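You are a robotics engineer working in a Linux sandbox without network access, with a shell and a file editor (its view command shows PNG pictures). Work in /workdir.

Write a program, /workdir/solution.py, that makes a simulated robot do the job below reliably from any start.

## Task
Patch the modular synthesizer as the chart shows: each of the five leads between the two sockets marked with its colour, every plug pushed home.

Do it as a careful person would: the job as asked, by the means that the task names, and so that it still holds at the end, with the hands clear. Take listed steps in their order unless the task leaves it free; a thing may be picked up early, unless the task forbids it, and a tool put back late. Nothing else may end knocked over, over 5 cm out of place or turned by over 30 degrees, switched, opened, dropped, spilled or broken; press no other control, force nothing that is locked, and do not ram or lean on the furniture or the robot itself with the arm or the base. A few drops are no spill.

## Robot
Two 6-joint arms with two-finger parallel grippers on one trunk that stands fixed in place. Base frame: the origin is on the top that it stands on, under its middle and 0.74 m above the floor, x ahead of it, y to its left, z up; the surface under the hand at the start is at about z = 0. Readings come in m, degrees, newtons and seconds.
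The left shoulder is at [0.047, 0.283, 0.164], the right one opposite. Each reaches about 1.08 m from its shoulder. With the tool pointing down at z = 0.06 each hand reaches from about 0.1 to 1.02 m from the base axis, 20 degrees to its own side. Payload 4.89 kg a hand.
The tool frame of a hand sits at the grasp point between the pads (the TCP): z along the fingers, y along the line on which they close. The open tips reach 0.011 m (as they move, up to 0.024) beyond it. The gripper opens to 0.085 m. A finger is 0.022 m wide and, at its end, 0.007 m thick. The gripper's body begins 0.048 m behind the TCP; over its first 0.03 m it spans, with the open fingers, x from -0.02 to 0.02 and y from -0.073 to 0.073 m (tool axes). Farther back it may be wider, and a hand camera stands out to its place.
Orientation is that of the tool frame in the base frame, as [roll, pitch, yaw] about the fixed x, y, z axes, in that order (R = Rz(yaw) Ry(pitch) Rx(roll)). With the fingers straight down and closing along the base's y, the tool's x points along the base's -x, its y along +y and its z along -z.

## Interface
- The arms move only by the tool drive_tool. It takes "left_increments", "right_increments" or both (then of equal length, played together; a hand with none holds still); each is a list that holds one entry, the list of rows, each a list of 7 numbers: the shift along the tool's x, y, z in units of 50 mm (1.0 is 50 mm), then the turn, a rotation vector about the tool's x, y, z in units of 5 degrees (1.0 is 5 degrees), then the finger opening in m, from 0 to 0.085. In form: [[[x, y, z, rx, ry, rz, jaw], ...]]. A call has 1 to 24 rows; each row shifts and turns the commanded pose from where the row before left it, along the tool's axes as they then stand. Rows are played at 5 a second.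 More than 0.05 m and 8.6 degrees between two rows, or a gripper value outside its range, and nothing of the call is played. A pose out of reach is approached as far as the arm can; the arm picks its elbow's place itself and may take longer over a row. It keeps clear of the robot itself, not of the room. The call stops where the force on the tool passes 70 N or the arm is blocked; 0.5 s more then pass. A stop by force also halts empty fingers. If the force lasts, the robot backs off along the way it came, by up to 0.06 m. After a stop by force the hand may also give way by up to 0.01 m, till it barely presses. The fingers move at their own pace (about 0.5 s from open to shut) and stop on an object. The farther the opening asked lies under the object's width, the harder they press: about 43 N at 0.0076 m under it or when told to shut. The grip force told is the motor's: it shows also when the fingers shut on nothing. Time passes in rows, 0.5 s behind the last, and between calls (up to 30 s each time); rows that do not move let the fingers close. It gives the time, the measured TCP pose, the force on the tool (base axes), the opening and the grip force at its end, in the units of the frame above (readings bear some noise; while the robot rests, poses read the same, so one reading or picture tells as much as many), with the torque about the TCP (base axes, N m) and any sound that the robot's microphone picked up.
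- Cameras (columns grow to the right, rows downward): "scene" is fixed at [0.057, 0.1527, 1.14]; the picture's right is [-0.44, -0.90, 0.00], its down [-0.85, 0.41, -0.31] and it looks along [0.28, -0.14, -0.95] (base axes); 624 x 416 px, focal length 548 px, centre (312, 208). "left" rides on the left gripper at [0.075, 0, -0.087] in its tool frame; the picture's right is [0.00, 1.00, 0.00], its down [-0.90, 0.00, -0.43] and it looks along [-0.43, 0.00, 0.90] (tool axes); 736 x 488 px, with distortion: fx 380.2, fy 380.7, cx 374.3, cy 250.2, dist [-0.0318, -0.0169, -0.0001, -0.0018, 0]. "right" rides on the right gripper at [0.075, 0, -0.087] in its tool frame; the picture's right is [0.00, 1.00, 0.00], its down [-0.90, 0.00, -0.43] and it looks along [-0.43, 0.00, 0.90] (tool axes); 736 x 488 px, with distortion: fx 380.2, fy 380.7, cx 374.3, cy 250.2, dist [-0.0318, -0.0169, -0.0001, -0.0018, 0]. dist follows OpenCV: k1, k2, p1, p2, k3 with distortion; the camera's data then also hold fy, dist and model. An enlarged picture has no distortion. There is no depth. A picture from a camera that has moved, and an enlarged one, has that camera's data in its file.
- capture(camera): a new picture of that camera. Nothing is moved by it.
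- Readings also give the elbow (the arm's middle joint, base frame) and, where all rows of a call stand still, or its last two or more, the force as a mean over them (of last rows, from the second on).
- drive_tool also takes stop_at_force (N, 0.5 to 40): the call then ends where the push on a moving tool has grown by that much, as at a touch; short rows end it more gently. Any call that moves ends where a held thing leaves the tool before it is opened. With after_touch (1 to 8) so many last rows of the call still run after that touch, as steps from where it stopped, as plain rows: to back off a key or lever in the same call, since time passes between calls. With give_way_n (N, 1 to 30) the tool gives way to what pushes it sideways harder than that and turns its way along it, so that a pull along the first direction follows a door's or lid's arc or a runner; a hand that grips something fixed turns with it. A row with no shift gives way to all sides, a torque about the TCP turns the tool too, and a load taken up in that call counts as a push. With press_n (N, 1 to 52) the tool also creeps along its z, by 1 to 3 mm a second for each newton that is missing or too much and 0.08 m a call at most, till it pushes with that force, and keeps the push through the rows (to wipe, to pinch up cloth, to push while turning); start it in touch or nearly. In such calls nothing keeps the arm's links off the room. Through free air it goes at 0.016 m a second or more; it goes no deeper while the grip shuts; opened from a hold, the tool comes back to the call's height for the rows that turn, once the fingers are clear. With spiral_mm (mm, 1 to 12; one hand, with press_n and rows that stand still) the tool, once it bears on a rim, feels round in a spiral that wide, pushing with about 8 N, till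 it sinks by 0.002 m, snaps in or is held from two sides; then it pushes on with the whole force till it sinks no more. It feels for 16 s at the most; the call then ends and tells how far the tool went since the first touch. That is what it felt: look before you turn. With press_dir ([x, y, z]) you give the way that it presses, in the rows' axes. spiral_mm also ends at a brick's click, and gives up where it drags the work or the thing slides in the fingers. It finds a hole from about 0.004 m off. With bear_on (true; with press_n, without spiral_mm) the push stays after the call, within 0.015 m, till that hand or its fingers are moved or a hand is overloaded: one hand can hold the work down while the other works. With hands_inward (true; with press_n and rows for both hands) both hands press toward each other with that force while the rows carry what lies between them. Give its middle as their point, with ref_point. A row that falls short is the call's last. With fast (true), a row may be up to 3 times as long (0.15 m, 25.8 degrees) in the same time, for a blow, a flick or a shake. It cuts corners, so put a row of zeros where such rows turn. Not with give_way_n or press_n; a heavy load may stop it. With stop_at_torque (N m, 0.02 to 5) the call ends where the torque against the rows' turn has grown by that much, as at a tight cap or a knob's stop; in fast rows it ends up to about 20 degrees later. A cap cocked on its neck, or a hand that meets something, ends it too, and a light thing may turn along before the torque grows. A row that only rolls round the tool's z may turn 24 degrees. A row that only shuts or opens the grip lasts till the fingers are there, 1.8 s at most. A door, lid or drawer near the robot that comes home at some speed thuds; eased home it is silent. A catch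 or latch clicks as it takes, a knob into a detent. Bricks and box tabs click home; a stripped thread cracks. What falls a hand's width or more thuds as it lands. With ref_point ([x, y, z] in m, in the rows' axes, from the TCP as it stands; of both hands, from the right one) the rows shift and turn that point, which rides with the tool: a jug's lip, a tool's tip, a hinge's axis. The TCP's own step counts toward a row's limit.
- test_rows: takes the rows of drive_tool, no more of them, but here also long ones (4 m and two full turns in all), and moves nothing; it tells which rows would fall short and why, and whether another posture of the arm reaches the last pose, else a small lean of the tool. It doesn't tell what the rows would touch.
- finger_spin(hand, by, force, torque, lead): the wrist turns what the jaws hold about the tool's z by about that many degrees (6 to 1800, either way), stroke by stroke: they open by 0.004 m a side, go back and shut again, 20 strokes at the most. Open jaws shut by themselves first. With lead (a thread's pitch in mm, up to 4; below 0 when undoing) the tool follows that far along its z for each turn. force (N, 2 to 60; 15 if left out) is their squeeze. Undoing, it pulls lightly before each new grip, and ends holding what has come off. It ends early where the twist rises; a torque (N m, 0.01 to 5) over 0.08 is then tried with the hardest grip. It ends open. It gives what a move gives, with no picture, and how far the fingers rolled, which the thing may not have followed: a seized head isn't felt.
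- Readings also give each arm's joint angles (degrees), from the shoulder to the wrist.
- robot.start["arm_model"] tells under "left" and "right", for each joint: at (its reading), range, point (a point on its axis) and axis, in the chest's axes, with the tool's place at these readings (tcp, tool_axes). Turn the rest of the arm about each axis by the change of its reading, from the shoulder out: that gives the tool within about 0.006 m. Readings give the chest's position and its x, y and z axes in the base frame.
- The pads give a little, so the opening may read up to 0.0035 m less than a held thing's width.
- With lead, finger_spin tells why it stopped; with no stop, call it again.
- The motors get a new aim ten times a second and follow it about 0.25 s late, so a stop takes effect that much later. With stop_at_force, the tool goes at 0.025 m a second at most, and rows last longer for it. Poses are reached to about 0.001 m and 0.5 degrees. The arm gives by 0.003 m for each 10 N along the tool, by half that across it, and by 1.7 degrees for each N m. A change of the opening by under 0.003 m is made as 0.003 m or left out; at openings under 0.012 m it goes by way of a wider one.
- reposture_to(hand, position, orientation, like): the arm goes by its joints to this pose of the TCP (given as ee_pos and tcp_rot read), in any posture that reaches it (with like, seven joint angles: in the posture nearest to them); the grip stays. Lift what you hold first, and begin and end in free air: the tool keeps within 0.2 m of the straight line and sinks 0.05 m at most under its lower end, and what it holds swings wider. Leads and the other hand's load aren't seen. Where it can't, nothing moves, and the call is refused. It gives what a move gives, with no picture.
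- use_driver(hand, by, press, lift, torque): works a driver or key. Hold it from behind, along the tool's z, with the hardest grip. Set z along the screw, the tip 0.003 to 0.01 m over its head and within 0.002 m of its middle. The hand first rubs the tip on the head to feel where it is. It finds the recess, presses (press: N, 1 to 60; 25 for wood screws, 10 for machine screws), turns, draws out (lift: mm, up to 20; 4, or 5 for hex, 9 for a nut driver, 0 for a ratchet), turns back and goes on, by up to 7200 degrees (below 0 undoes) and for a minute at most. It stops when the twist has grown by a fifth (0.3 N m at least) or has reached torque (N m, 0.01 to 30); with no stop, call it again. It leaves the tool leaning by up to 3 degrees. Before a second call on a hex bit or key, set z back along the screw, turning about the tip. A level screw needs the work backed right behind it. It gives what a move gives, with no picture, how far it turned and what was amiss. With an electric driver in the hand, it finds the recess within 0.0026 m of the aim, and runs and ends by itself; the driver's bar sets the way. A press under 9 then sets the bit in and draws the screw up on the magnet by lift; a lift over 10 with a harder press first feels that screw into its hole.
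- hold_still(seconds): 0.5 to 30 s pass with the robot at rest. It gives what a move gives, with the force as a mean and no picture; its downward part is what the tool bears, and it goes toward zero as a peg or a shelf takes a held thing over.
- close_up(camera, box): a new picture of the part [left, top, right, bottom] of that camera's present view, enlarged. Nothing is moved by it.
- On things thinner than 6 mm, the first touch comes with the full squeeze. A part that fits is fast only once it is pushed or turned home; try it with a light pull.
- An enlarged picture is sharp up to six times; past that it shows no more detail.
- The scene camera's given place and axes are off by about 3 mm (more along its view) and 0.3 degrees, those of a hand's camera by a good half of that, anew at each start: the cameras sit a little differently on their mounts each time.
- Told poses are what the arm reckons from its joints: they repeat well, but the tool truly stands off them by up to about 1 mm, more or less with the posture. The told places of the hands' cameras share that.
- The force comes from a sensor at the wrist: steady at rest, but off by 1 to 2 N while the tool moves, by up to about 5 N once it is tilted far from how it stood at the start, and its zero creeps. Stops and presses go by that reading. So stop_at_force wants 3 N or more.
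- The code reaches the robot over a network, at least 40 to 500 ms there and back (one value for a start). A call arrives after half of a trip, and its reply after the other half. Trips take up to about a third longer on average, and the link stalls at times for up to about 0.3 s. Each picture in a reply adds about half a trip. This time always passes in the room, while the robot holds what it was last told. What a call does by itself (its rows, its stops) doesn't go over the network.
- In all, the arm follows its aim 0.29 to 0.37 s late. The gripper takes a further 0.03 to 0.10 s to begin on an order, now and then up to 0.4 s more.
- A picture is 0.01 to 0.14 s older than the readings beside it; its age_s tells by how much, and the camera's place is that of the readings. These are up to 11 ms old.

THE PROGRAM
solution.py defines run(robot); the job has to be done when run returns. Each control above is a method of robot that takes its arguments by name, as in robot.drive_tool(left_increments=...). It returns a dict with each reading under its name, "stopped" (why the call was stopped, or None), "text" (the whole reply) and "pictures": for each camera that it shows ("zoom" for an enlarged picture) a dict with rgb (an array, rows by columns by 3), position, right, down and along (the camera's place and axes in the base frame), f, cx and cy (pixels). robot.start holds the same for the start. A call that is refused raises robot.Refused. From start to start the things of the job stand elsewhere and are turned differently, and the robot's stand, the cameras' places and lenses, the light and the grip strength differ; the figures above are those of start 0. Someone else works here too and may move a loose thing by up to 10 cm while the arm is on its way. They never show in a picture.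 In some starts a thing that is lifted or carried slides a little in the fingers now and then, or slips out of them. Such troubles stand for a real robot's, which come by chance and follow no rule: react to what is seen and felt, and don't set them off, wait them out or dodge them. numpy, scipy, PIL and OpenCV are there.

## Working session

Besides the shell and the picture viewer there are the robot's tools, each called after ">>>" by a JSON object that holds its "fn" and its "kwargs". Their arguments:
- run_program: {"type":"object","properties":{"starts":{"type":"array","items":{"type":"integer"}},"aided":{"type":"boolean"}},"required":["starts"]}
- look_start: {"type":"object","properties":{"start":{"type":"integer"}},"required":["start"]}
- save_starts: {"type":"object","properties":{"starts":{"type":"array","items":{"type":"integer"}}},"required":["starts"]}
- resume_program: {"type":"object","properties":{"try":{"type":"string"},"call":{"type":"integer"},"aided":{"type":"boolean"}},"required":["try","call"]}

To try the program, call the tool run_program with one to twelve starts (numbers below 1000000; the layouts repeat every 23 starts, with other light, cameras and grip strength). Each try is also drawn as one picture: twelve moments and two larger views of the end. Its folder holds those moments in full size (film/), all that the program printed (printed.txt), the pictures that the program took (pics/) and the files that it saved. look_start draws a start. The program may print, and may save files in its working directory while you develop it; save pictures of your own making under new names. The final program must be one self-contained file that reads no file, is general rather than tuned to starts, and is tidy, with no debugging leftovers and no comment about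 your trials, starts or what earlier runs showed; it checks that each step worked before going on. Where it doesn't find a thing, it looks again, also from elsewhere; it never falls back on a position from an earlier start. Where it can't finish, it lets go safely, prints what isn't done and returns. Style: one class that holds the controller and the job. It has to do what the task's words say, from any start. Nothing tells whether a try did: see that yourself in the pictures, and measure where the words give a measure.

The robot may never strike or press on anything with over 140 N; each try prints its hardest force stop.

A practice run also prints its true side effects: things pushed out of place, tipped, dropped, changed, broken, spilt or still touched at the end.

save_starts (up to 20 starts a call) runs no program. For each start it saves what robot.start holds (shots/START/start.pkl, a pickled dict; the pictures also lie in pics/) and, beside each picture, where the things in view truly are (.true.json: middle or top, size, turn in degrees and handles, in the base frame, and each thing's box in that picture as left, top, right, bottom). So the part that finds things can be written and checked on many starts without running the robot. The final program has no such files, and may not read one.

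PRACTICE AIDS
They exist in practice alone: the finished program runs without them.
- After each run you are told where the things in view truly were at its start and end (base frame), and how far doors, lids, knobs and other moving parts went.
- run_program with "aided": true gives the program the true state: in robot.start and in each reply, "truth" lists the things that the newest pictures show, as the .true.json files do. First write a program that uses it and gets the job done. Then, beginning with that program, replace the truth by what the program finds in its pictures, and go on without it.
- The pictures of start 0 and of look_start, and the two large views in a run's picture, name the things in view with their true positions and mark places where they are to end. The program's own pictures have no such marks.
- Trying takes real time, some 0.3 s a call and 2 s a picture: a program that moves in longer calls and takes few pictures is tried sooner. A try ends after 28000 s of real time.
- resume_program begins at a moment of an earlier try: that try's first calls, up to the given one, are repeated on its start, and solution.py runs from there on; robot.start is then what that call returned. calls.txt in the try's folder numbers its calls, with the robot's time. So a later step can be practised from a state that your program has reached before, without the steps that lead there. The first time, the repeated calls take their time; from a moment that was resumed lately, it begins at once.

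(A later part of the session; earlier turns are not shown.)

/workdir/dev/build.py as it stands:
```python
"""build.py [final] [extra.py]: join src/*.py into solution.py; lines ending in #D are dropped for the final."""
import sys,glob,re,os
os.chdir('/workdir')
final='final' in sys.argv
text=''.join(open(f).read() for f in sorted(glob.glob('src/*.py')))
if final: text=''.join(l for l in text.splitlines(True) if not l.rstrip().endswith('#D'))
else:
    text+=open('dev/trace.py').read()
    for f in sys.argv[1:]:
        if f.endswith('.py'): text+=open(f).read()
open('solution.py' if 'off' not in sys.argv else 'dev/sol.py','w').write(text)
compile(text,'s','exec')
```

>>> {"fn": "run_program", "kwargs": {"starts": [12,13,14,15,16,17,18,19,20,21,22]}}

```text
start 12: the program ran to its end; ended at 1533 s after 711 calls; force stops 0; side effects: none; picture: runs/051_start12/film.png
truly, at the start (base frame, m): yellow patch lead middle [0.359, 0.451, 0.004]; yellow patch plug middle [0.306, 0.332, 0.007], turned 164.0 degrees; yellow patch plug middle [0.354, 0.321, 0.007], turned 167.0 degrees; blue patch lead middle [0.024, -0.216, 0.003]; blue patch plug middle [0.067, -0.093, 0.007], turned -40.0 degrees; blue patch plug middle [0.108, -0.117, 0.007], turned 168.0 degrees; green patch lead middle [0.431, 0.441, 0.004]; green patch plug middle [0.458, 0.315, 0.007], turned 21.0 degrees; green patch plug middle [0.502, 0.332, 0.007], turned 27.0 degrees; purple patch lead middle [0.295, -0.414, 0.003]; purple patch plug middle [0.272, -0.286, 0.007], turned -23.0 degrees; purple patch plug middle [0.32, -0.287, 0.007], turned -18.0 degrees; patch chart middle [0.578, 0.041, 0.133], turned -89.0 degrees
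truly, at the end (base frame, m): red patch lead middle [0.363, 0.183, 0.091]; red patch plug middle [0.337, 0.183, 0.066], turned 29.0 degrees; red patch plug middle [0.337, 0.109, 0.066], turned -83.0 degrees; yellow patch lead middle [0.342, 0.074, 0.104]; yellow patch plug middle [0.287, 0.183, 0.066], turned 120.0 degrees; yellow patch plug middle [0.337, -0.039, 0.066], turned 71.0 degrees; blue patch lead middle [0.348, 0.119, 0.142]; blue patch plug middle [0.287, 0.109, 0.066], turned -109.0 degrees; blue patch plug middle [0.337, 0.035, 0.066], turned -47.0 degrees; green patch lead middle [0.27, -0.084, 0.109]; green patch plug middle [0.337, -0.113, 0.066], turned 138.0 degrees; green patch plug middle [0.237, 0.035, 0.066], turned -94.0 degrees; purple patch lead middle [0.292, -0.136, 0.094]; purple patch plug middle [0.287, -0.039, 0.066], turned 136.0 degrees; purple patch plug middle [0.287, -0.113, 0.066], turned 129.0 degrees
10

start 13: the program ran to its end; ended at 1489 s after 682 calls; force stops 0; side effects: none; picture: runs/051_start13/film.png
truly, at the start (base frame, m): red patch lead middle [0.229, 0.367, 0.003]; red patch plug middle [0.212, 0.238, 0.007], turned 36.0 degrees; red patch plug middle [0.26, 0.24, 0.007], turned 171.0 degrees; yellow patch lead middle [0.381, 0.42, 0.004]; yellow patch plug middle [0.335, 0.299, 0.007], turned 160.0 degrees; yellow patch plug middle [0.381, 0.292, 0.007], turned 175.0 degrees; blue patch lead middle [0.247, -0.422, 0.003]; blue patch plug middle [0.233, -0.293, 0.007], turned -14.0 degrees; blue patch plug middle [0.281, -0.296, 0.007], turned -167.0 degrees; green patch lead middle [0.423, 0.426, 0.004]; green patch plug middle [0.445, 0.289, 0.007], turned -159.0 degrees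; green patch plug middle [0.485, 0.323, 0.007], turned 19.0 degrees; purple patch lead middle [0.452, -0.436, 0.003]; purple patch plug middle [0.364, -0.341, 0.007], turned 10.0 degrees; purple patch plug middle [0.405, -0.316, 0.007], turned 15.0 degrees; patch chart middle [0.62, -0.016, 0.133], turned -92.0 degrees
truly, at the end (base frame, m): red patch lead middle [0.448, 0.099, 0.092]; red patch plug middle [0.387, 0.133, 0.066], turned 45.0 degrees; red patch plug middle [0.387, 0.059, 0.066], turned -120.0 degrees; yellow patch lead middle [0.397, 0.026, 0.109]; yellow patch plug middle [0.337, 0.133, 0.066], turned 129.0 degrees; yellow patch plug middle [0.387, -0.089, 0.066], turned 78.0 degrees; blue patch lead middle [0.398, 0.073, 0.124]; blue patch plug middle [0.337, 0.059, 0.066], turned -123.0 degrees; blue patch plug middle [0.387, -0.015, 0.066], turned -102.0 degrees; green patch lead middle [0.302, -0.12, 0.138]; green patch plug middle [0.287, -0.015, 0.066], turned 13.0 degrees; green patch plug middle [0.387, -0.163, 0.066], turned 82.0 degrees; purple patch lead middle [0.323, -0.187, 0.096]; purple patch plug middle [0.337, -0.089, 0.066], turned 155.0 degrees; purple patch plug middle [0.337, -0.163, 0.066], turned 120.0 degrees
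10

start 14: the program ran to its end; ended at 1777 s after 831 calls; force stops 0; side effects: none; picture: runs/051_start14/film.png
truly, at the start (base frame, m): red patch lead middle [0.282, 0.349, 0.003]; red patch plug middle [0.195, 0.256, 0.007], turned -15.0 degrees; red patch plug middle [0.235, 0.225, 0.007], turned 131.0 degrees; yellow patch lead middle [0.322, 0.388, 0.005]; yellow patch plug middle [0.35, 0.265, 0.007], turned 13.0 degrees; yellow patch plug middle [0.378, 0.272, 0.007], turned 20.0 degrees; blue patch lead middle [0.297, -0.403, 0.003]; blue patch plug middle [0.244, -0.285, 0.007], turned 4.0 degrees; blue patch plug middle [0.29, -0.274, 0.007], turned -149.0 degrees; green patch lead middle [0.536, 0.399, 0.003]; green patch plug middle [0.5, 0.275, 0.007], turned 123.0 degrees; green patch plug middle [0.548, 0.27, 0.007], turned 140.0 degrees; purple patch lead middle [0.409, -0.435, 0.003]; purple patch plug middle [0.447, -0.311, 0.007], turned -53.0 degrees; purple patch plug middle [0.49, -0.333, 0.007], turned -46.0 degrees; patch chart middle [0.62, -0.026, 0.133], turned -88.0 degrees
truly, at the end (base frame, m): red patch lead middle [0.406, 0.132, 0.09]; red patch plug middle [0.387, 0.133, 0.066], turned 19.0 degrees; red patch plug middle [0.387, 0.059, 0.066], turned -63.0 degrees; yellow patch lead middle [0.355, -0.002, 0.101]; yellow patch plug middle [0.337, 0.133, 0.066], turned 74.0 degrees; yellow patch plug middle [0.387, -0.089, 0.066], turned 75.0 degrees; blue patch lead middle [0.377, 0.058, 0.093]; blue patch plug middle [0.387, -0.015, 0.066], turned -15.0 degrees; blue patch plug middle [0.337, 0.059, 0.066], turned -81.0 degrees; green patch lead middle [0.316, -0.136, 0.106]; green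 patch plug middle [0.387, -0.163, 0.066], turned 130.0 degrees; green patch plug middle [0.287, -0.015, 0.066], turned -130.0 degrees; purple patch lead middle [0.378, -0.175, 0.11]; purple patch plug middle [0.337, -0.163, 0.066], turned 101.0 degrees; purple patch plug middle [0.337, -0.089, 0.066], turned -6.0 degrees
10

start 15: the program ran to its end; ended at 1521 s after 705 calls; force stops 0; side effects: none; picture: runs/051_start15/film.png
truly, at the start (base frame, m): red patch lead middle [0.193, 0.301, 0.003]; red patch plug middle [0.165, 0.174, 0.007], turned 31.0 degrees; red patch plug middle [0.213, 0.173, 0.007], turned 166.0 degrees; yellow patch lead middle [0.366, 0.359, 0.005]; yellow patch plug middle [0.297, 0.242, 0.007], turned 156.0 degrees; yellow patch plug middle [0.344, 0.238, 0.007], turned 158.0 degrees; blue patch lead middle [0.412, -0.454, 0.005]; blue patch plug middle [0.32, -0.365, 0.007], turned 32.0 degrees; blue patch plug middle [0.357, -0.335, 0.007], turned 44.0 degrees; green patch lead middle [0.454, 0.371, 0.005]; green patch plug middle [0.479, 0.246, 0.007], turned -161.0 degrees; green patch plug middle [0.525, 0.26, 0.007], turned 25.0 degrees; purple patch lead middle [0.435, -0.437, 0.005]; purple patch plug middle [0.431, -0.309, 0.007], turned -13.0 degrees; purple patch plug middle [0.478, -0.313, 0.007], turned 175.0 degrees; patch chart middle [0.629, -0.051, 0.133], turned -89.0 degrees
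truly, at the end (base frame, m): red patch lead middle [0.436, 0.138, 0.12]; red patch plug middle [0.387, 0.133, 0.066], turned -121.0 degrees; red patch plug middle [0.387, 0.059, 0.066], turned -44.0 degrees; yellow patch lead middle [0.369, 0.024, 0.101]; yellow patch plug middle [0.387, -0.089, 0.066], turned -104.0 degrees; yellow patch plug middle [0.337, 0.133, 0.066], turned -95.0 degrees; blue patch lead middle [0.356, 0.025, 0.108]; blue patch plug middle [0.337, 0.059, 0.066], turned -62.0 degrees; blue patch plug middle [0.387, -0.015, 0.066], turned -143.0 degrees; green patch lead middle [0.334, -0.122, 0.139]; green patch plug middle [0.387, -0.163, 0.066], turned 122.0 degrees; green patch plug middle [0.287, -0.015, 0.066], turned -84.0 degrees; purple patch lead middle [0.284, -0.144, 0.149]; purple patch plug middle [0.337, -0.163, 0.066], turned 92.0 degrees; purple patch plug middle [0.337, -0.089, 0.066], turned 71.0 degrees
10

start 16: the program ran to its end; ended at 1636 s after 680 calls; force stops 0; side effects: none; picture: runs/051_start16/film.png
truly, at the start (base frame, m): red patch lead middle [0.294, 0.345, 0.003]; red patch plug middle [0.207, 0.252, 0.007], turned -25.0 degrees; red patch plug middle [0.245, 0.223, 0.007], turned 139.0 degrees; yellow patch lead middle [0.392, 0.417, 0.003]; blue patch lead middle [0.213, -0.447, 0.003]; blue patch plug middle [0.207, -0.317, 0.007], turned -18.0 degrees; blue patch plug middle [0.254, -0.323, 0.007], turned -170.0 degrees; green patch lead middle [0.534, 0.412, 0.003]; green patch plug middle [0.452, 0.312, 0.007], turned 100.0 degrees; green patch plug middle [0.494, 0.289, 0.007], turned 118.0 degrees; purple patch lead middle [0.359, -0.443, 0.003]; purple patch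 plug middle [0.36, -0.313, 0.007], turned -34.0 degrees; purple patch plug middle [0.407, -0.322, 0.007], turned -29.0 degrees; patch chart middle [0.627, -0.058, 0.133], turned -89.0 degrees
truly, at the end (base frame, m): red patch lead middle [0.432, 0.144, 0.117]; red patch plug middle [0.387, 0.133, 0.066], turned 24.0 degrees; red patch plug middle [0.387, 0.059, 0.066], turned -133.0 degrees; yellow patch lead middle [0.392, 0.029, 0.132]; yellow patch plug middle [0.337, 0.133, 0.066], turned -17.0 degrees; yellow patch plug middle [0.387, -0.089, 0.066], turned 67.0 degrees; blue patch lead middle [0.384, 0.077, 0.128]; blue patch plug middle [0.337, 0.059, 0.066], turned -143.0 degrees; blue patch plug middle [0.387, -0.015, 0.066], turned -130.0 degrees; green patch lead middle [0.315, -0.128, 0.107]; green patch plug middle [0.287, -0.015, 0.066], turned 54.0 degrees; green patch plug middle [0.387, -0.163, 0.066], turned 80.0 degrees; purple patch lead middle [0.318, -0.187, 0.097]; purple patch plug middle [0.337, -0.089, 0.066], turned 164.0 degrees; purple patch plug middle [0.337, -0.163, 0.066], turned 110.0 degrees
10

start 17: the program ran to its end; ended at 1605 s after 677 calls; force stops 0; side effects: none; picture: runs/051_start17/film.png
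truly, at the start (base frame, m): red patch lead middle [0.285, 0.395, 0.003]; red patch plug middle [0.248, 0.271, 0.007], turned 27.0 degrees; red patch plug middle [0.296, 0.265, 0.007], turned 162.0 degrees; yellow patch lead middle [0.382, 0.385, 0.003]; yellow patch plug middle [0.353, 0.258, 0.007], turned 17.0 degrees; yellow patch plug middle [0.401, 0.256, 0.007], turned 171.0 degrees; blue patch lead middle [0.311, -0.381, 0.004]; blue patch plug middle [0.229, -0.282, 0.007], turned 32.0 degrees; blue patch plug middle [0.267, -0.258, 0.007], turned 27.0 degrees; green patch lead middle [0.536, 0.386, 0.003]; green patch plug middle [0.453, 0.287, 0.007], turned 100.0 degrees; green patch plug middle [0.495, 0.263, 0.007], turned 117.0 degrees; purple patch lead middle [0.361, -0.426, 0.004]; purple patch plug middle [0.349, -0.297, 0.007], turned 38.0 degrees; purple patch plug middle [0.397, -0.301, 0.007], turned -22.0 degrees; patch chart middle [0.622, -0.092, 0.133], turned -92.0 degrees
truly, at the end (base frame, m): red patch lead middle [0.449, 0.093, 0.092]; red patch plug middle [0.387, 0.133, 0.066], turned 38.0 degrees; red patch plug middle [0.387, 0.059, 0.066], turned -130.0 degrees; yellow patch lead middle [0.401, 0.043, 0.127]; yellow patch plug middle [0.337, 0.133, 0.066], turned -129.0 degrees; yellow patch plug middle [0.387, -0.089, 0.066], turned -48.0 degrees; blue patch lead middle [0.409, 0.059, 0.139]; blue patch plug middle [0.337, 0.059, 0.066], turned 59.0 degrees; blue patch plug middle [0.387, -0.015, 0.066], turned -98.0 degrees; green patch lead middle [0.307, -0.131, 0.101]; green patch plug middle [0.287, -0.015, 0.066], turned 26.0 degrees; green patch plug middle [0.387, -0.163, 0.066], turned 81.0 degrees; purple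 patch lead middle [0.336, -0.188, 0.099]; purple patch plug middle [0.337, -0.089, 0.066], turned -138.0 degrees; purple patch plug middle [0.337, -0.163, 0.066], turned 131.0 degrees
10

start 18: the program ran to its end; ended at 1656 s after 710 calls; force stops 0; side effects: none; picture: runs/051_start18/film.png
truly, at the start (base frame, m): red patch lead middle [0.223, 0.402, 0.003]; red patch plug middle [0.197, 0.275, 0.007], turned 32.0 degrees; red patch plug middle [0.244, 0.274, 0.007], turned 167.0 degrees; yellow patch lead middle [0.312, 0.383, 0.003]; yellow patch plug middle [0.3, 0.254, 0.007], turned 25.0 degrees; yellow patch plug middle [0.348, 0.258, 0.007], turned 178.0 degrees; green patch lead middle [0.448, 0.395, 0.003]; green patch plug middle [0.478, 0.269, 0.007], turned 153.0 degrees; green patch plug middle [0.522, 0.289, 0.007], turned 170.0 degrees; purple patch lead middle [0.351, -0.463, 0.003]; purple patch plug middle [0.405, -0.345, 0.007], turned -31.0 degrees; patch chart middle [0.623, -0.069, 0.133], turned -94.0 degrees
truly, at the end (base frame, m): red patch lead middle [0.448, 0.102, 0.094]; red patch plug middle [0.387, 0.133, 0.066], turned 37.0 degrees; red patch plug middle [0.387, 0.059, 0.066], turned -133.0 degrees; yellow patch lead middle [0.368, 0.006, 0.107]; yellow patch plug middle [0.337, 0.133, 0.066], turned 107.0 degrees; yellow patch plug middle [0.387, -0.089, 0.066], turned 63.0 degrees; blue patch lead middle [0.401, 0.07, 0.116]; blue patch plug middle [0.337, 0.059, 0.066], turned -131.0 degrees; blue patch plug middle [0.387, -0.015, 0.066], turned -137.0 degrees; green patch lead middle [0.317, -0.133, 0.103]; green patch plug middle [0.287, -0.015, 0.066], turned 59.0 degrees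; green patch plug middle [0.387, -0.163, 0.066], turned 72.0 degrees; purple patch lead middle [0.328, -0.188, 0.098]; purple patch plug middle [0.337, -0.089, 0.066], turned -155.0 degrees; purple patch plug middle [0.337, -0.163, 0.066], turned 109.0 degrees
10

start 19: the program ran to its end; ended at 1439 s after 694 calls; force stops 0; side effects: none; picture: runs/051_start19/film.png
truly, at the start (base frame, m): red patch lead middle [0.221, 0.391, 0.003]; red patch plug middle [0.207, 0.262, 0.007], turned 38.0 degrees; red patch plug middle [0.255, 0.266, 0.007], turned 173.0 degrees; yellow patch lead middle [0.332, 0.404, 0.003]; yellow patch plug middle [0.294, 0.281, 0.007], turned 13.0 degrees; yellow patch plug middle [0.341, 0.275, 0.007], turned 166.0 degrees; blue patch lead middle [0.287, -0.43, 0.003]; blue patch plug middle [0.269, -0.302, 0.007], turned -13.0 degrees; blue patch plug middle [0.317, -0.304, 0.007], turned -165.0 degrees; green patch lead middle [0.506, 0.4, 0.003]; green patch plug middle [0.5, 0.271, 0.007], turned 137.0 degrees; green patch plug middle [0.547, 0.278, 0.007], turned 154.0 degrees; purple patch lead middle [0.545, -0.437, 0.003]; purple patch plug middle [0.475, -0.327, 0.007], turned -1.0 degrees; purple patch plug middle [0.52, -0.309, 0.007], turned 5.0 degrees; patch chart middle [0.621, -0.04, 0.133], turned -91.0 degrees
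truly, at the end (base frame, m): red patch lead middle [0.449, 0.096, 0.091]; red patch plug middle [0.387, 0.133, 0.066], turned 37.0 degrees; red patch plug middle [0.387, 0.059, 0.066], turned -136.0 degrees; yellow patch lead middle [0.374, 0.013, 0.119]; yellow patch plug middle [0.337, 0.133, 0.066], turned 93.0 degrees; yellow patch plug middle [0.387, -0.089, 0.066], turned 66.0 degrees; blue patch lead middle [0.408, 0.067, 0.119]; blue patch plug middle [0.337, 0.059, 0.066], turned -132.0 degrees; blue patch plug middle [0.387, -0.015, 0.066], turned -119.0 degrees; green patch lead middle [0.335, -0.142, 0.093]; green patch plug middle [0.387, -0.163, 0.066], turned 120.0 degrees; green patch plug middle [0.287, -0.015, 0.066], turned -127.0 degrees; purple patch lead middle [0.374, -0.179, 0.13]; purple patch plug middle [0.337, -0.163, 0.066], turned 100.0 degrees; purple patch plug middle [0.337, -0.089, 0.066], turned -12.0 degrees
10

start 20: the program ran to its end; ended at 1466 s after 676 calls; force stops 0; side effects: none; picture: runs/051_start20/film.png
truly, at the start (base frame, m): red patch lead middle [0.248, 0.337, 0.003]; red patch plug middle [0.216, 0.217, 0.007], turned 124.0 degrees; yellow patch lead middle [0.335, 0.391, 0.003]; yellow patch plug middle [0.269, 0.278, 0.007], turned -10.0 degrees; yellow patch plug middle [0.317, 0.263, 0.007], turned 155.0 degrees; blue patch lead middle [0.29, -0.472, 0.003]; blue patch plug middle [0.286, -0.342, 0.007], turned -18.0 degrees; blue patch plug middle [0.333, -0.349, 0.007], turned -171.0 degrees; green patch lead middle [0.437, 0.373, 0.003]; green patch plug middle [0.431, 0.243, 0.007], turned 132.0 degrees; green patch plug middle [0.479, 0.25, 0.007], turned 149.0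 degrees; purple patch lead middle [0.472, -0.45, 0.003]; purple patch plug middle [0.409, -0.336, 0.007], turned -5.0 degrees; purple patch plug middle [0.455, -0.321, 0.007], turned 1.0 degrees; patch chart middle [0.567, -0.047, 0.133], turned -91.0 degrees
truly, at the end (base frame, m): red patch lead middle [0.315, 0.131, 0.09]; red patch plug middle [0.337, 0.059, 0.066], turned -100.0 degrees; red patch plug middle [0.337, 0.133, 0.066], turned 158.0 degrees; yellow patch lead middle [0.339, 0.029, 0.143]; yellow patch plug middle [0.337, -0.089, 0.066], turned -122.0 degrees; yellow patch plug middle [0.287, 0.133, 0.066], turned -144.0 degrees; blue patch lead middle [0.335, 0.081, 0.12]; blue patch plug middle [0.287, 0.059, 0.066], turned -133.0 degrees; blue patch plug middle [0.337, -0.015, 0.066], turned -140.0 degrees; green patch lead middle [0.268, -0.135, 0.101]; green patch plug middle [0.337, -0.163, 0.066], turned 132.0 degrees; green patch plug middle [0.237, -0.015, 0.066], turned -125.0 degrees; purple patch lead middle [0.319, -0.18, 0.095]; purple patch plug middle [0.287, -0.163, 0.066], turned 91.0 degrees; purple patch plug middle [0.287, -0.089, 0.066], turned -6.0 degrees
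10

start 21: the program ran to its end; ended at 1698 s after 749 calls; force stops 0; side effects: none; picture: runs/051_start21/film.png
truly, at the start (base frame, m): red patch lead middle [0.208, 0.253, 0.003]; red patch plug middle [0.136, 0.145, 0.007], turned 10.0 degrees; red patch plug middle [0.18, 0.126, 0.007], turned 145.0 degrees; yellow patch lead middle [0.323, 0.412, 0.003]; yellow patch plug middle [0.319, 0.282, 0.007], turned 28.0 degrees; yellow patch plug middle [0.367, 0.29, 0.007], turned -178.0 degrees; blue patch lead middle [0.373, -0.446, 0.004]; blue patch plug middle [0.349, -0.318, 0.007], turned -16.0 degrees; blue patch plug middle [0.397, -0.318, 0.007], turned 46.0 degrees; green patch lead middle [0.414, 0.365, 0.003]; green patch plug middle [0.419, 0.236, 0.007], turned 142.0 degrees; green patch plug middle [0.466, 0.247, 0.007], turned 159.0 degrees; purple patch lead middle [0.422, -0.4, 0.004]; purple patch plug middle [0.446, -0.273, 0.007], turned 161.0 degrees; purple patch plug middle [0.49, -0.289, 0.007], turned 158.0 degrees; patch chart middle [0.626, -0.025, 0.133], turned -89.0 degrees
truly, at the end (base frame, m): red patch lead middle [0.368, 0.152, 0.098]; red patch plug middle [0.387, 0.059, 0.066], turned 175.0 degrees; red patch plug middle [0.387, 0.133, 0.066], turned -132.0 degrees; yellow patch lead middle [0.317, 0.03, 0.117]; yellow patch plug middle [0.387, -0.089, 0.066], turned -139.0 degrees; yellow patch plug middle [0.337, 0.133, 0.066], turned -134.0 degrees; blue patch lead middle [0.397, 0.069, 0.13]; blue patch plug middle [0.387, -0.015, 0.066], turned 44.0 degrees; blue patch plug middle [0.337, 0.059, 0.066], turned 38.0 degrees; green patch lead middle [0.308, -0.132, 0.1]; green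 patch plug middle [0.287, -0.015, 0.066], turned 23.0 degrees; green patch plug middle [0.387, -0.163, 0.066], turned 77.0 degrees; purple patch lead middle [0.38, -0.171, 0.102]; purple patch plug middle [0.337, -0.163, 0.066], turned 116.0 degrees; purple patch plug middle [0.337, -0.089, 0.066], turned 40.0 degrees
10

start 22: the program ran to its end; ended at 1838 s after 800 calls; force stops 0; side effects: none; picture: runs/051_start22/film.png
truly, at the start (base frame, m): red patch lead middle [0.299, 0.459, 0.005]; red patch plug middle [0.198, 0.374, 0.007], turned 141.0 degrees; red patch plug middle [0.238, 0.346, 0.007], turned 139.0 degrees; yellow patch lead middle [0.359, 0.466, 0.005]; yellow patch plug middle [0.326, 0.341, 0.007], turned 162.0 degrees; yellow patch plug middle [0.372, 0.35, 0.009], turned -11.0 degrees; blue patch lead middle [0.281, -0.367, 0.003]; blue patch plug middle [0.275, -0.238, 0.007], turned -18.0 degrees; blue patch plug middle [0.323, -0.244, 0.007], turned -170.0 degrees; green patch lead middle [0.455, 0.432, 0.003]; green patch plug middle [0.437, 0.304, 0.007], turned 131.0 degrees; green patch plug middle [0.485, 0.306, 0.007], turned 148.0 degrees; purple patch lead middle [0.466, -0.394, 0.003]; purple patch plug middle [0.413, -0.275, 0.007], turned -9.0 degrees; purple patch plug middle [0.46, -0.264, 0.007], turned -4.0 degrees; patch chart middle [0.579, 0.035, 0.133], turned -90.0 degrees
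truly, at the end (base frame, m): red patch lead middle [0.325, 0.206, 0.098]; red patch plug middle [0.337, 0.109, 0.066], turned 159.0 degrees; red patch plug middle [0.337, 0.183, 0.066], turned -132.0 degrees; yellow patch lead middle [0.318, 0.063, 0.107]; yellow patch plug middle [0.337, -0.039, 0.066], turned -47.0 degrees; yellow patch plug middle [0.287, 0.183, 0.066], turned -77.0 degrees; blue patch lead middle [0.338, 0.127, 0.134]; blue patch plug middle [0.337, 0.035, 0.066], turned -32.0 degrees; blue patch plug middle [0.287, 0.109, 0.066], turned -92.0 degrees; green patch lead middle [0.264, -0.087, 0.098]; green patch plug middle [0.337, -0.113, 0.066], turned 155.0 degrees; green patch plug middle [0.237, 0.035, 0.066], turned -174.0 degrees; purple patch lead middle [0.285, -0.135, 0.092]; purple patch plug middle [0.287, -0.039, 0.066], turned 139.0 degrees; purple patch plug middle [0.287, -0.113, 0.066], turned 137.0 degrees
10
```

```bash
cd /workdir; for d in runs/051_start*; do echo $d $(grep -c SETBACK $d/log.txt) $(grep -c SNAG $d/log.txt) $(grep -c SWEEP $d/log.txt) $(grep -c -i slipped $d/log.txt) $(wc -l < $d/calls.txt); done; diff -rq src dev/src_051; grep -h -E "SETBACK|SNAG" runs/051_start*/log.txt | cut -c1-200 | head -40
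```

```text
runs/051_start12 1 0 0 0 711
runs/051_start13 0 0 0 0 682
runs/051_start14 8 4 0 0 831
runs/051_start15 0 0 0 0 705
runs/051_start16 0 0 0 0 680
runs/051_start17 0 0 0 0 677
runs/051_start18 0 0 0 0 710
runs/051_start19 0 0 0 0 694
runs/051_start20 0 0 0 0 676
runs/051_start21 2 2 0 0 749
runs/051_start22 5 2 0 0 800
 764.4 SETBACK no free way was found
 616.4 SETBACK the fingers did not close on the red pin
 646.5 SETBACK the fingers did not close on the red pin
 679.4 SETBACK the fingers did not close on the red pin
 712.5 SETBACK the fingers did not close on the red pin
1335.3 SNAG [('left', array([-0.4, -1.7, -0.1]), array([219.04, 200.62,  38.97]))]
1337.7 SETBACK a move met with resistance
1371.4 SNAG [('left', array([-0.3, -0.7, -0.5]), array([218.04, 199.92,  37.67]))]
1373.3 SETBACK a move met with resistance
1409.0 SNAG [('left', array([-0.4, -2.1, -0.3]), array([218.14, 201.12,  37.87]))]
1410.9 SETBACK a move met with resistance
1445.7 SNAG [('left', array([-0.5, -1.7,  0. ]), array([219.24, 200.12,  38.67]))]
1448.1 SETBACK a move met with resistance
 950.1 SNAG [('right', array([-5. ,  0.7, -1.6]), array([ 298.65, -346.63,  252.83]))]
 952.2 SETBACK a move met with resistance
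1331.2 SNAG [('left', array([ 1.9,  1.7, -2.1]), array([349.15, 249.13, 250.07]))]
1332.8 SETBACK a move met with resistance
 359.9 SNAG [('left', array([-6.6,  1.6, -1.1]), array([398.03, 248.12, 249.53]))]
 361.7 SETBACK a move met with resistance
 369.0 SNAG [('left', array([ 0. ,  1.2, -0.6]), array([441.53, 322.72, 160.33]))]
 372.1 SETBACK a move met with resistance
 859.0 SETBACK no free way was found
 859.0 SETBACK no free way was found
 859.0 SETBACK no free way was found
```

```bash
cd /workdir; python3 dev/build.py final; wc solution.py; awk 'length>120' solution.py | head; grep -n -E "#D|open\(|imwrite|pickle|truth|print\(" solution.py; sed -n 1,260p solution.py
```

```text
  1800  11406 100018 solution.py
1794:            print(f"Not patched: {', '.join(undone)} ({self.trouble}).")
1796:            print(f"The hands are not clear ({self.trouble}).")
"""Patch a modular synthesizer as its chart shows.

One hand lifts a plug by its pin, the other takes it over by the barrel and pushes it into its socket.
Lengths are in metres, angles in radians and forces in newtons, in the robot's base frame.
"""
import itertools
from types import SimpleNamespace as Record

import cv2
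import numpy as np
from scipy.ndimage import gaussian_filter1d, map_coordinates
from scipy.optimize import least_squares
from scipy.spatial.distance import cdist
from scipy.spatial.transform import Rotation

AHEAD, LEFT, UP = np.eye(3)
HANDS = ("left", "right")
OTHER = {"left": "right", "right": "left"}
SIDE = {"left": 1, "right": -1}
HUES = {"red": 0, "yellow": 45, "green": 135, "blue": 223, "purple": 267}

# A plug, measured back from the tip of its pin, and its cable.
PIN_END, BARREL_END, PLUG_END = 0.028, 0.060, 0.072
BARREL_MIDDLE = (PIN_END + BARREL_END) / 2
PIN_RADIUS, BARREL_RADIUS, CABLE_RADIUS = 0.0032, 0.007, 0.002
CABLE_LENGTH = 0.38
BRIGHTNESS = 130  # dim pictures are brightened till their light greys have this level
EDGE_INSET = 0.5  # pixels by which shading and rounded rims draw the coloured edge in

# The synthesizer's case around its sockets, and the chart's stand.
CASE_HEIGHT, KNOB_BEHIND = 0.058, 0.041
CASE_FRONT, CASE_BACK, CASE_SIDE = 0.026, 0.085, 0.051
CHART_WIDTH, CHART_HEIGHT = 0.42, 0.265

# The gripper, in its tool frame.
JAW_OPEN, FINGERTIP = 0.085, 0.0238
CAMERA = np.array([0.075, 0.0, -0.087])

# How a plug is held for plugging in: by the barrel, leaning so that the cable passes the palm.
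BARREL_HOLD = Record(by_pin=False, tip=np.array([0.0139, 0.0, 0.0641]),
                     axis=np.array([np.sin(0.26), 0.0, np.cos(0.26)]))
HOVER = 0.10
PUSH, SNAG = 46, 7

# Where to feel for a socket's hole: the cable tends to swing the tip of a held plug towards the camera.
PIVOT_TO_TIP = 0.05
PROBES = 0.001 * np.array([(1.3, 0), (3.3, 0), (-0.7, 0), (5.3, 0), (2.3, 1.5), (2.3, -1.5), (7.3, 0), (0.3, 1.5),
                           (0.3, -1.5), (-2.7, 0), (4.3, 1.5), (4.3, -1.5), (9.3, 0), (-4.7, 0), (6.3, 1.5),
                           (6.3, -1.5), (11.3, 0), (-1.7, 1.5), (-1.7, -1.5), (-6.7, 0), (13.3, 0)])

# Where a lead that is laid out from a socket may have its free pin: straight on, and to the side that it curls to.
LANDINGS = np.array([[0.28, 0.0], [0.24, 0.055], [0.195, 0.11]])

# The robot's own post and the gap that moves keep. An arm that comes too near to itself changes its posture.
POLE = Record(middle=0.6 * UP, axes=np.eye(3), half=np.array([0.05, 0.05, 0.6]))
POLE_BEADS = np.array([[0, 0, z, 0.05] for z in np.arange(0, 1, 0.04)])
MARGIN, OWN_MARGIN = 0.012, 0.016

# How far apart a lead's ends may be drawn, and how far its loop reaches.
SPAN = 0.78 * CABLE_LENGTH
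LOOP_REACH = 0.9 * CABLE_LENGTH

ROUNDS = 45


def norm(vectors):
    return np.sqrt(np.sum(np.square(vectors), axis=-1))


def unit(vectors):
    return np.asarray(vectors, float) / np.maximum(norm(vectors), 1e-12)[..., None]


def cross(a, b):
    return np.array([a[1] * b[2] - a[2] * b[1], a[2] * b[0] - a[0] * b[2], a[0] * b[1] - a[1] * b[0]])


def level(vector):
    return np.asarray(vector) * [1, 1, 0]


def heading(angle):
    return np.array([np.cos(angle), np.sin(angle), 0.0])


def spin(axis, angle):
    x, y, z = axis
    skew = np.array([[0, -z, y], [z, 0, -x], [-y, x, 0]])
    return np.eye(3) + np.sin(angle) * skew + (1 - np.cos(angle)) * (skew @ skew)


def turn_about(axis, a, b):
    """The angle about the axis that leads from direction a to direction b."""
    return np.arctan2(axis @ cross(a, b), a @ b - (a @ axis) * (b @ axis))


def angle_between(a, b):
    return np.arccos(np.clip(a @ b, -1, 1))


def turn_between(axes_a, axes_b):
    return np.arccos(np.clip((np.sum(axes_a * axes_b) - 1) / 2, -1, 1))


def frame(z, towards_x):
    """Axes (as columns) with the given z, and x as near to the given direction as can be."""
    z = unit(z)
    x = unit(towards_x - z * (z @ towards_x))
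    return np.column_stack([x, cross(z, x), z])


def beads(a, b, radius, gap):
    """Spheres (x, y, z, radius) that fill a rod from a to b."""
    count = int(np.ceil(norm(np.subtract(b, a)) / gap)) + 1
    return np.column_stack([np.linspace(a, b, count), np.full(count, radius)])


def box_distance(box, points):
    excess = np.abs((points - box.middle) @ box.axes) - box.half
    return norm(np.maximum(excess, 0)) + np.minimum(excess.max(axis=-1), 0)


def box_hides(box, eye, points):
    start, step = (eye - box.middle) @ box.axes, (points - eye) @ box.axes + 1e-12
    a, b = (-box.half - start) / step, (box.half - start) / step
    enter, leave = np.minimum(a, b).max(axis=-1), np.maximum(a, b).min(axis=-1)
    return (enter < leave) & (enter < 1) & (leave > 0)


def segment_distance(a, b, points):
    share = np.clip((points - a) @ (b - a) / max((b - a) @ (b - a), 1e-12), 0, 1)
    return norm(points - a - share[..., None] * (b - a))


def point_on(plug, from_tip):
    return plug.tip - np.multiply.outer(from_tip, plug.axis)


class Patcher:
    """The controller of the two arms, and the job.

    A step that doesn't work out raises RuntimeError; the job then takes stock and tries again.
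    """

    def __init__(self, robot):
        self.robot, self.reply = robot, robot.start
        chest = np.array(robot.start["chest position"], float)
        self.arms = {hand: self.build_arm(robot.start["arm_model"][hand], chest) for hand in HANDS}
        self.jaw = {hand: JAW_OPEN for hand in HANDS}
        self.held = {hand: None for hand in HANDS}
        self.mount = {hand: np.zeros(9) for hand in HANDS}
        self.white, self.shapes = {}, {}
        self.case = self.chart = self.sockets = self.patch = None
        self.wall = np.inf
        self.bumps = np.zeros((0, 4))
        self.filled, self.trails, self.proud = {}, {}, {}
        self.snapped, self.pressed = False, set()
        self.curls, self.failures = dict.fromkeys(HUES, 0), dict.fromkeys(HUES, 0)
        self.loose = {colour: [] for colour in HUES}
        self.random, self.setbacks, self.trouble = np.random.default_rng(0), 0, None

    def ranked(self, options):
        """Options (cost, ...) from the cheapest on; after setbacks chance has a say, so that a retry differs."""
        return sorted(options, key=lambda option: option[0] + 0.15 * min(self.setbacks, 5) * self.random.random())

    # ------------------------------------------------------------------ the arms' geometry

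    @staticmethod
    def build_arm(model, chest):
        used = [0, 1, 3, 4, 5, 6]
        arm = Record(at=np.radians(model["at"])[used], limits=np.radians(model["range"])[used],
                     points=np.array(model["point"])[used] + chest, axes=unit(np.array(model["axis"])[used]),
                     tcp=np.array(model["tcp"]) + chest,
                     tool=Rotation.from_matrix(np.array(model["tool_axes"]).T).as_matrix())
        root, shoulder, elbow, forearm_end = arm.points[:4]
        hinge = arm.axes[1]
        arm.hand_length = (arm.tcp - arm.points[4]) @ arm.tool[:, 2]
        wrist = arm.tcp - arm.hand_length * arm.tool[:, 2]
        arm.offset = (wrist - root) @ hinge
        arm.knuckle = (wrist - forearm_end) @ arm.axes[4]
        arm.upper, arm.fore = (link - hinge * (link @ hinge) for link in (elbow - shoulder, forearm_end - elbow))
        out, bend = hinge * np.sign(arm.offset), wrist - arm.knuckle * arm.axes[4]
        base = level(root) + shoulder[2] * UP
        arm.links = [beads(base - 0.13 * UP, base + 0.02 * UP, 0.078, 0.05),
                     np.vstack([beads(base + 0.05 * out, base + 0.158 * out, 0.066, 0.04),
                                beads(base + 0.138 * out, elbow + 0.131 * out, 0.06, 0.05)]),
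                     np.vstack([beads(elbow + 0.02 * out, elbow + 0.14 * out, 0.064, 0.05),
                                beads(elbow, forearm_end, 0.05, 0.045)]),
                     beads(forearm_end - 0.02 * out, bend, 0.05, 0.04),
                     beads(bend - 0.015 * unit(wrist - bend), wrist, 0.05, 0.04)]
        return arm

    def chain(self, hand, joints):
        """How each link is turned and shifted from where the arm's model has it."""
        arm = self.arms[hand]
        turn, shift, links = np.eye(3), np.zeros(3), []
        for axis, point, angle in zip(arm.axes, arm.points, joints - arm.at):
            step = spin(axis, angle)
            shift = shift + turn @ (point - step @ point)
            turn = turn @ step
            links.append((turn, shift))
        return links

    def posture(self, hand, place, axes):
        """The arm's state for a pose of the tool, with the elbow up as it starts; None if there is none."""
        arm = self.arms[hand]
        hinge = arm.axes[1]
        wrist = place - arm.hand_length * axes[:, 2] - arm.points[0]
        reach = wrist[0] ** 2 + wrist[1] ** 2 - arm.offset ** 2
        if reach < 0.06 ** 2:
            return None
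        pan = turn_about(arm.axes[0], np.sqrt(reach) * cross(hinge, UP) + arm.offset * hinge, wrist)
        back = spin(arm.axes[0], -pan)
        tool = back @ axes
        if abs(hinge @ tool[:, 2]) > 0.93:
            return None
        knuckle = unit(cross(hinge, tool[:, 2])) * np.sign(cross(hinge, arm.tool[:, 2]) @ arm.axes[4])
        end = arm.points[0] + back @ wrist - knuckle * arm.knuckle - arm.points[1]
        end -= hinge * (end @ hinge)
        upper, fore = norm(arm.upper), norm(arm.fore)
        cosine = (end @ end - upper ** 2 - fore ** 2) / (2 * upper * fore)
        if not -0.93 < cosine < 0.96:
            return None
        elbow = np.arccos(cosine) - turn_about(hinge, arm.upper, arm.fore)
        lift = turn_about(hinge, arm.upper + spin(hinge, elbow) @ arm.fore, end)
        pitch = turn_about(hinge, arm.axes[4], knuckle)
        tool = spin(hinge, -pitch) @ tool
        yaw = turn_about(arm.axes[4], arm.tool[:, 2], tool[:, 2])
        roll = turn_about(arm.axes[5], arm.tool[:, 0], spin(arm.axes[4], -yaw) @ tool[:, 0])
        joints = arm.at + [pan, lift, elbow, (pitch - lift - elbow) * np.sign(arm.axes[3] @ hinge), yaw, roll]
        middle = arm.limits.mean(axis=1)
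        joints = (joints - middle + np.pi) % (2 * np.pi) - np.pi + middle
        if np.any(joints < arm.limits[:, 0] + 0.04) or np.any(joints > arm.limits[:, 1] - 0.04):
            return None
        return Record(hand=hand, place=np.asarray(place, float), axes=axes, joints=joints)

    def state(self, hand):
        return Record(hand=hand, place=self.reply[hand + "_ee_pos"] + self.mount[hand][6:],
                      axes=Rotation.from_euler("xyz", self.reply[hand + "_tcp_rot"], degrees=True).as_matrix(),
                      joints=np.radians(np.delete(self.reply[hand + "_joint angles"], 2)))

    def width(self, hand):
        return self.reply[hand + "_width"]

    def lost(self, hand):
        return self.held[hand] and self.width(hand) < 0.002

    def force(self, hand):
        return np.array(self.reply[hand + "_ft_force"], float)

    @staticmethod
    def finger_root(width):
        """Where a finger is hinged to its linkage at an opening: y and z in the tool frame."""
        y = 0.0075 + width / 2
        return y, np.sqrt(0.0575 ** 2 - (y - 0.0132) ** 2) - 0.0776

    def finger_boxes(self, hand):
        state, width = self.state(hand), self.width(hand)
        y, z = self.finger_root(width)
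        parts = [((0, sign * (width / 2 + 0.0045), z + 0.026), (0.011, 0.004, 0.019)) for sign in (1, -1)]
```

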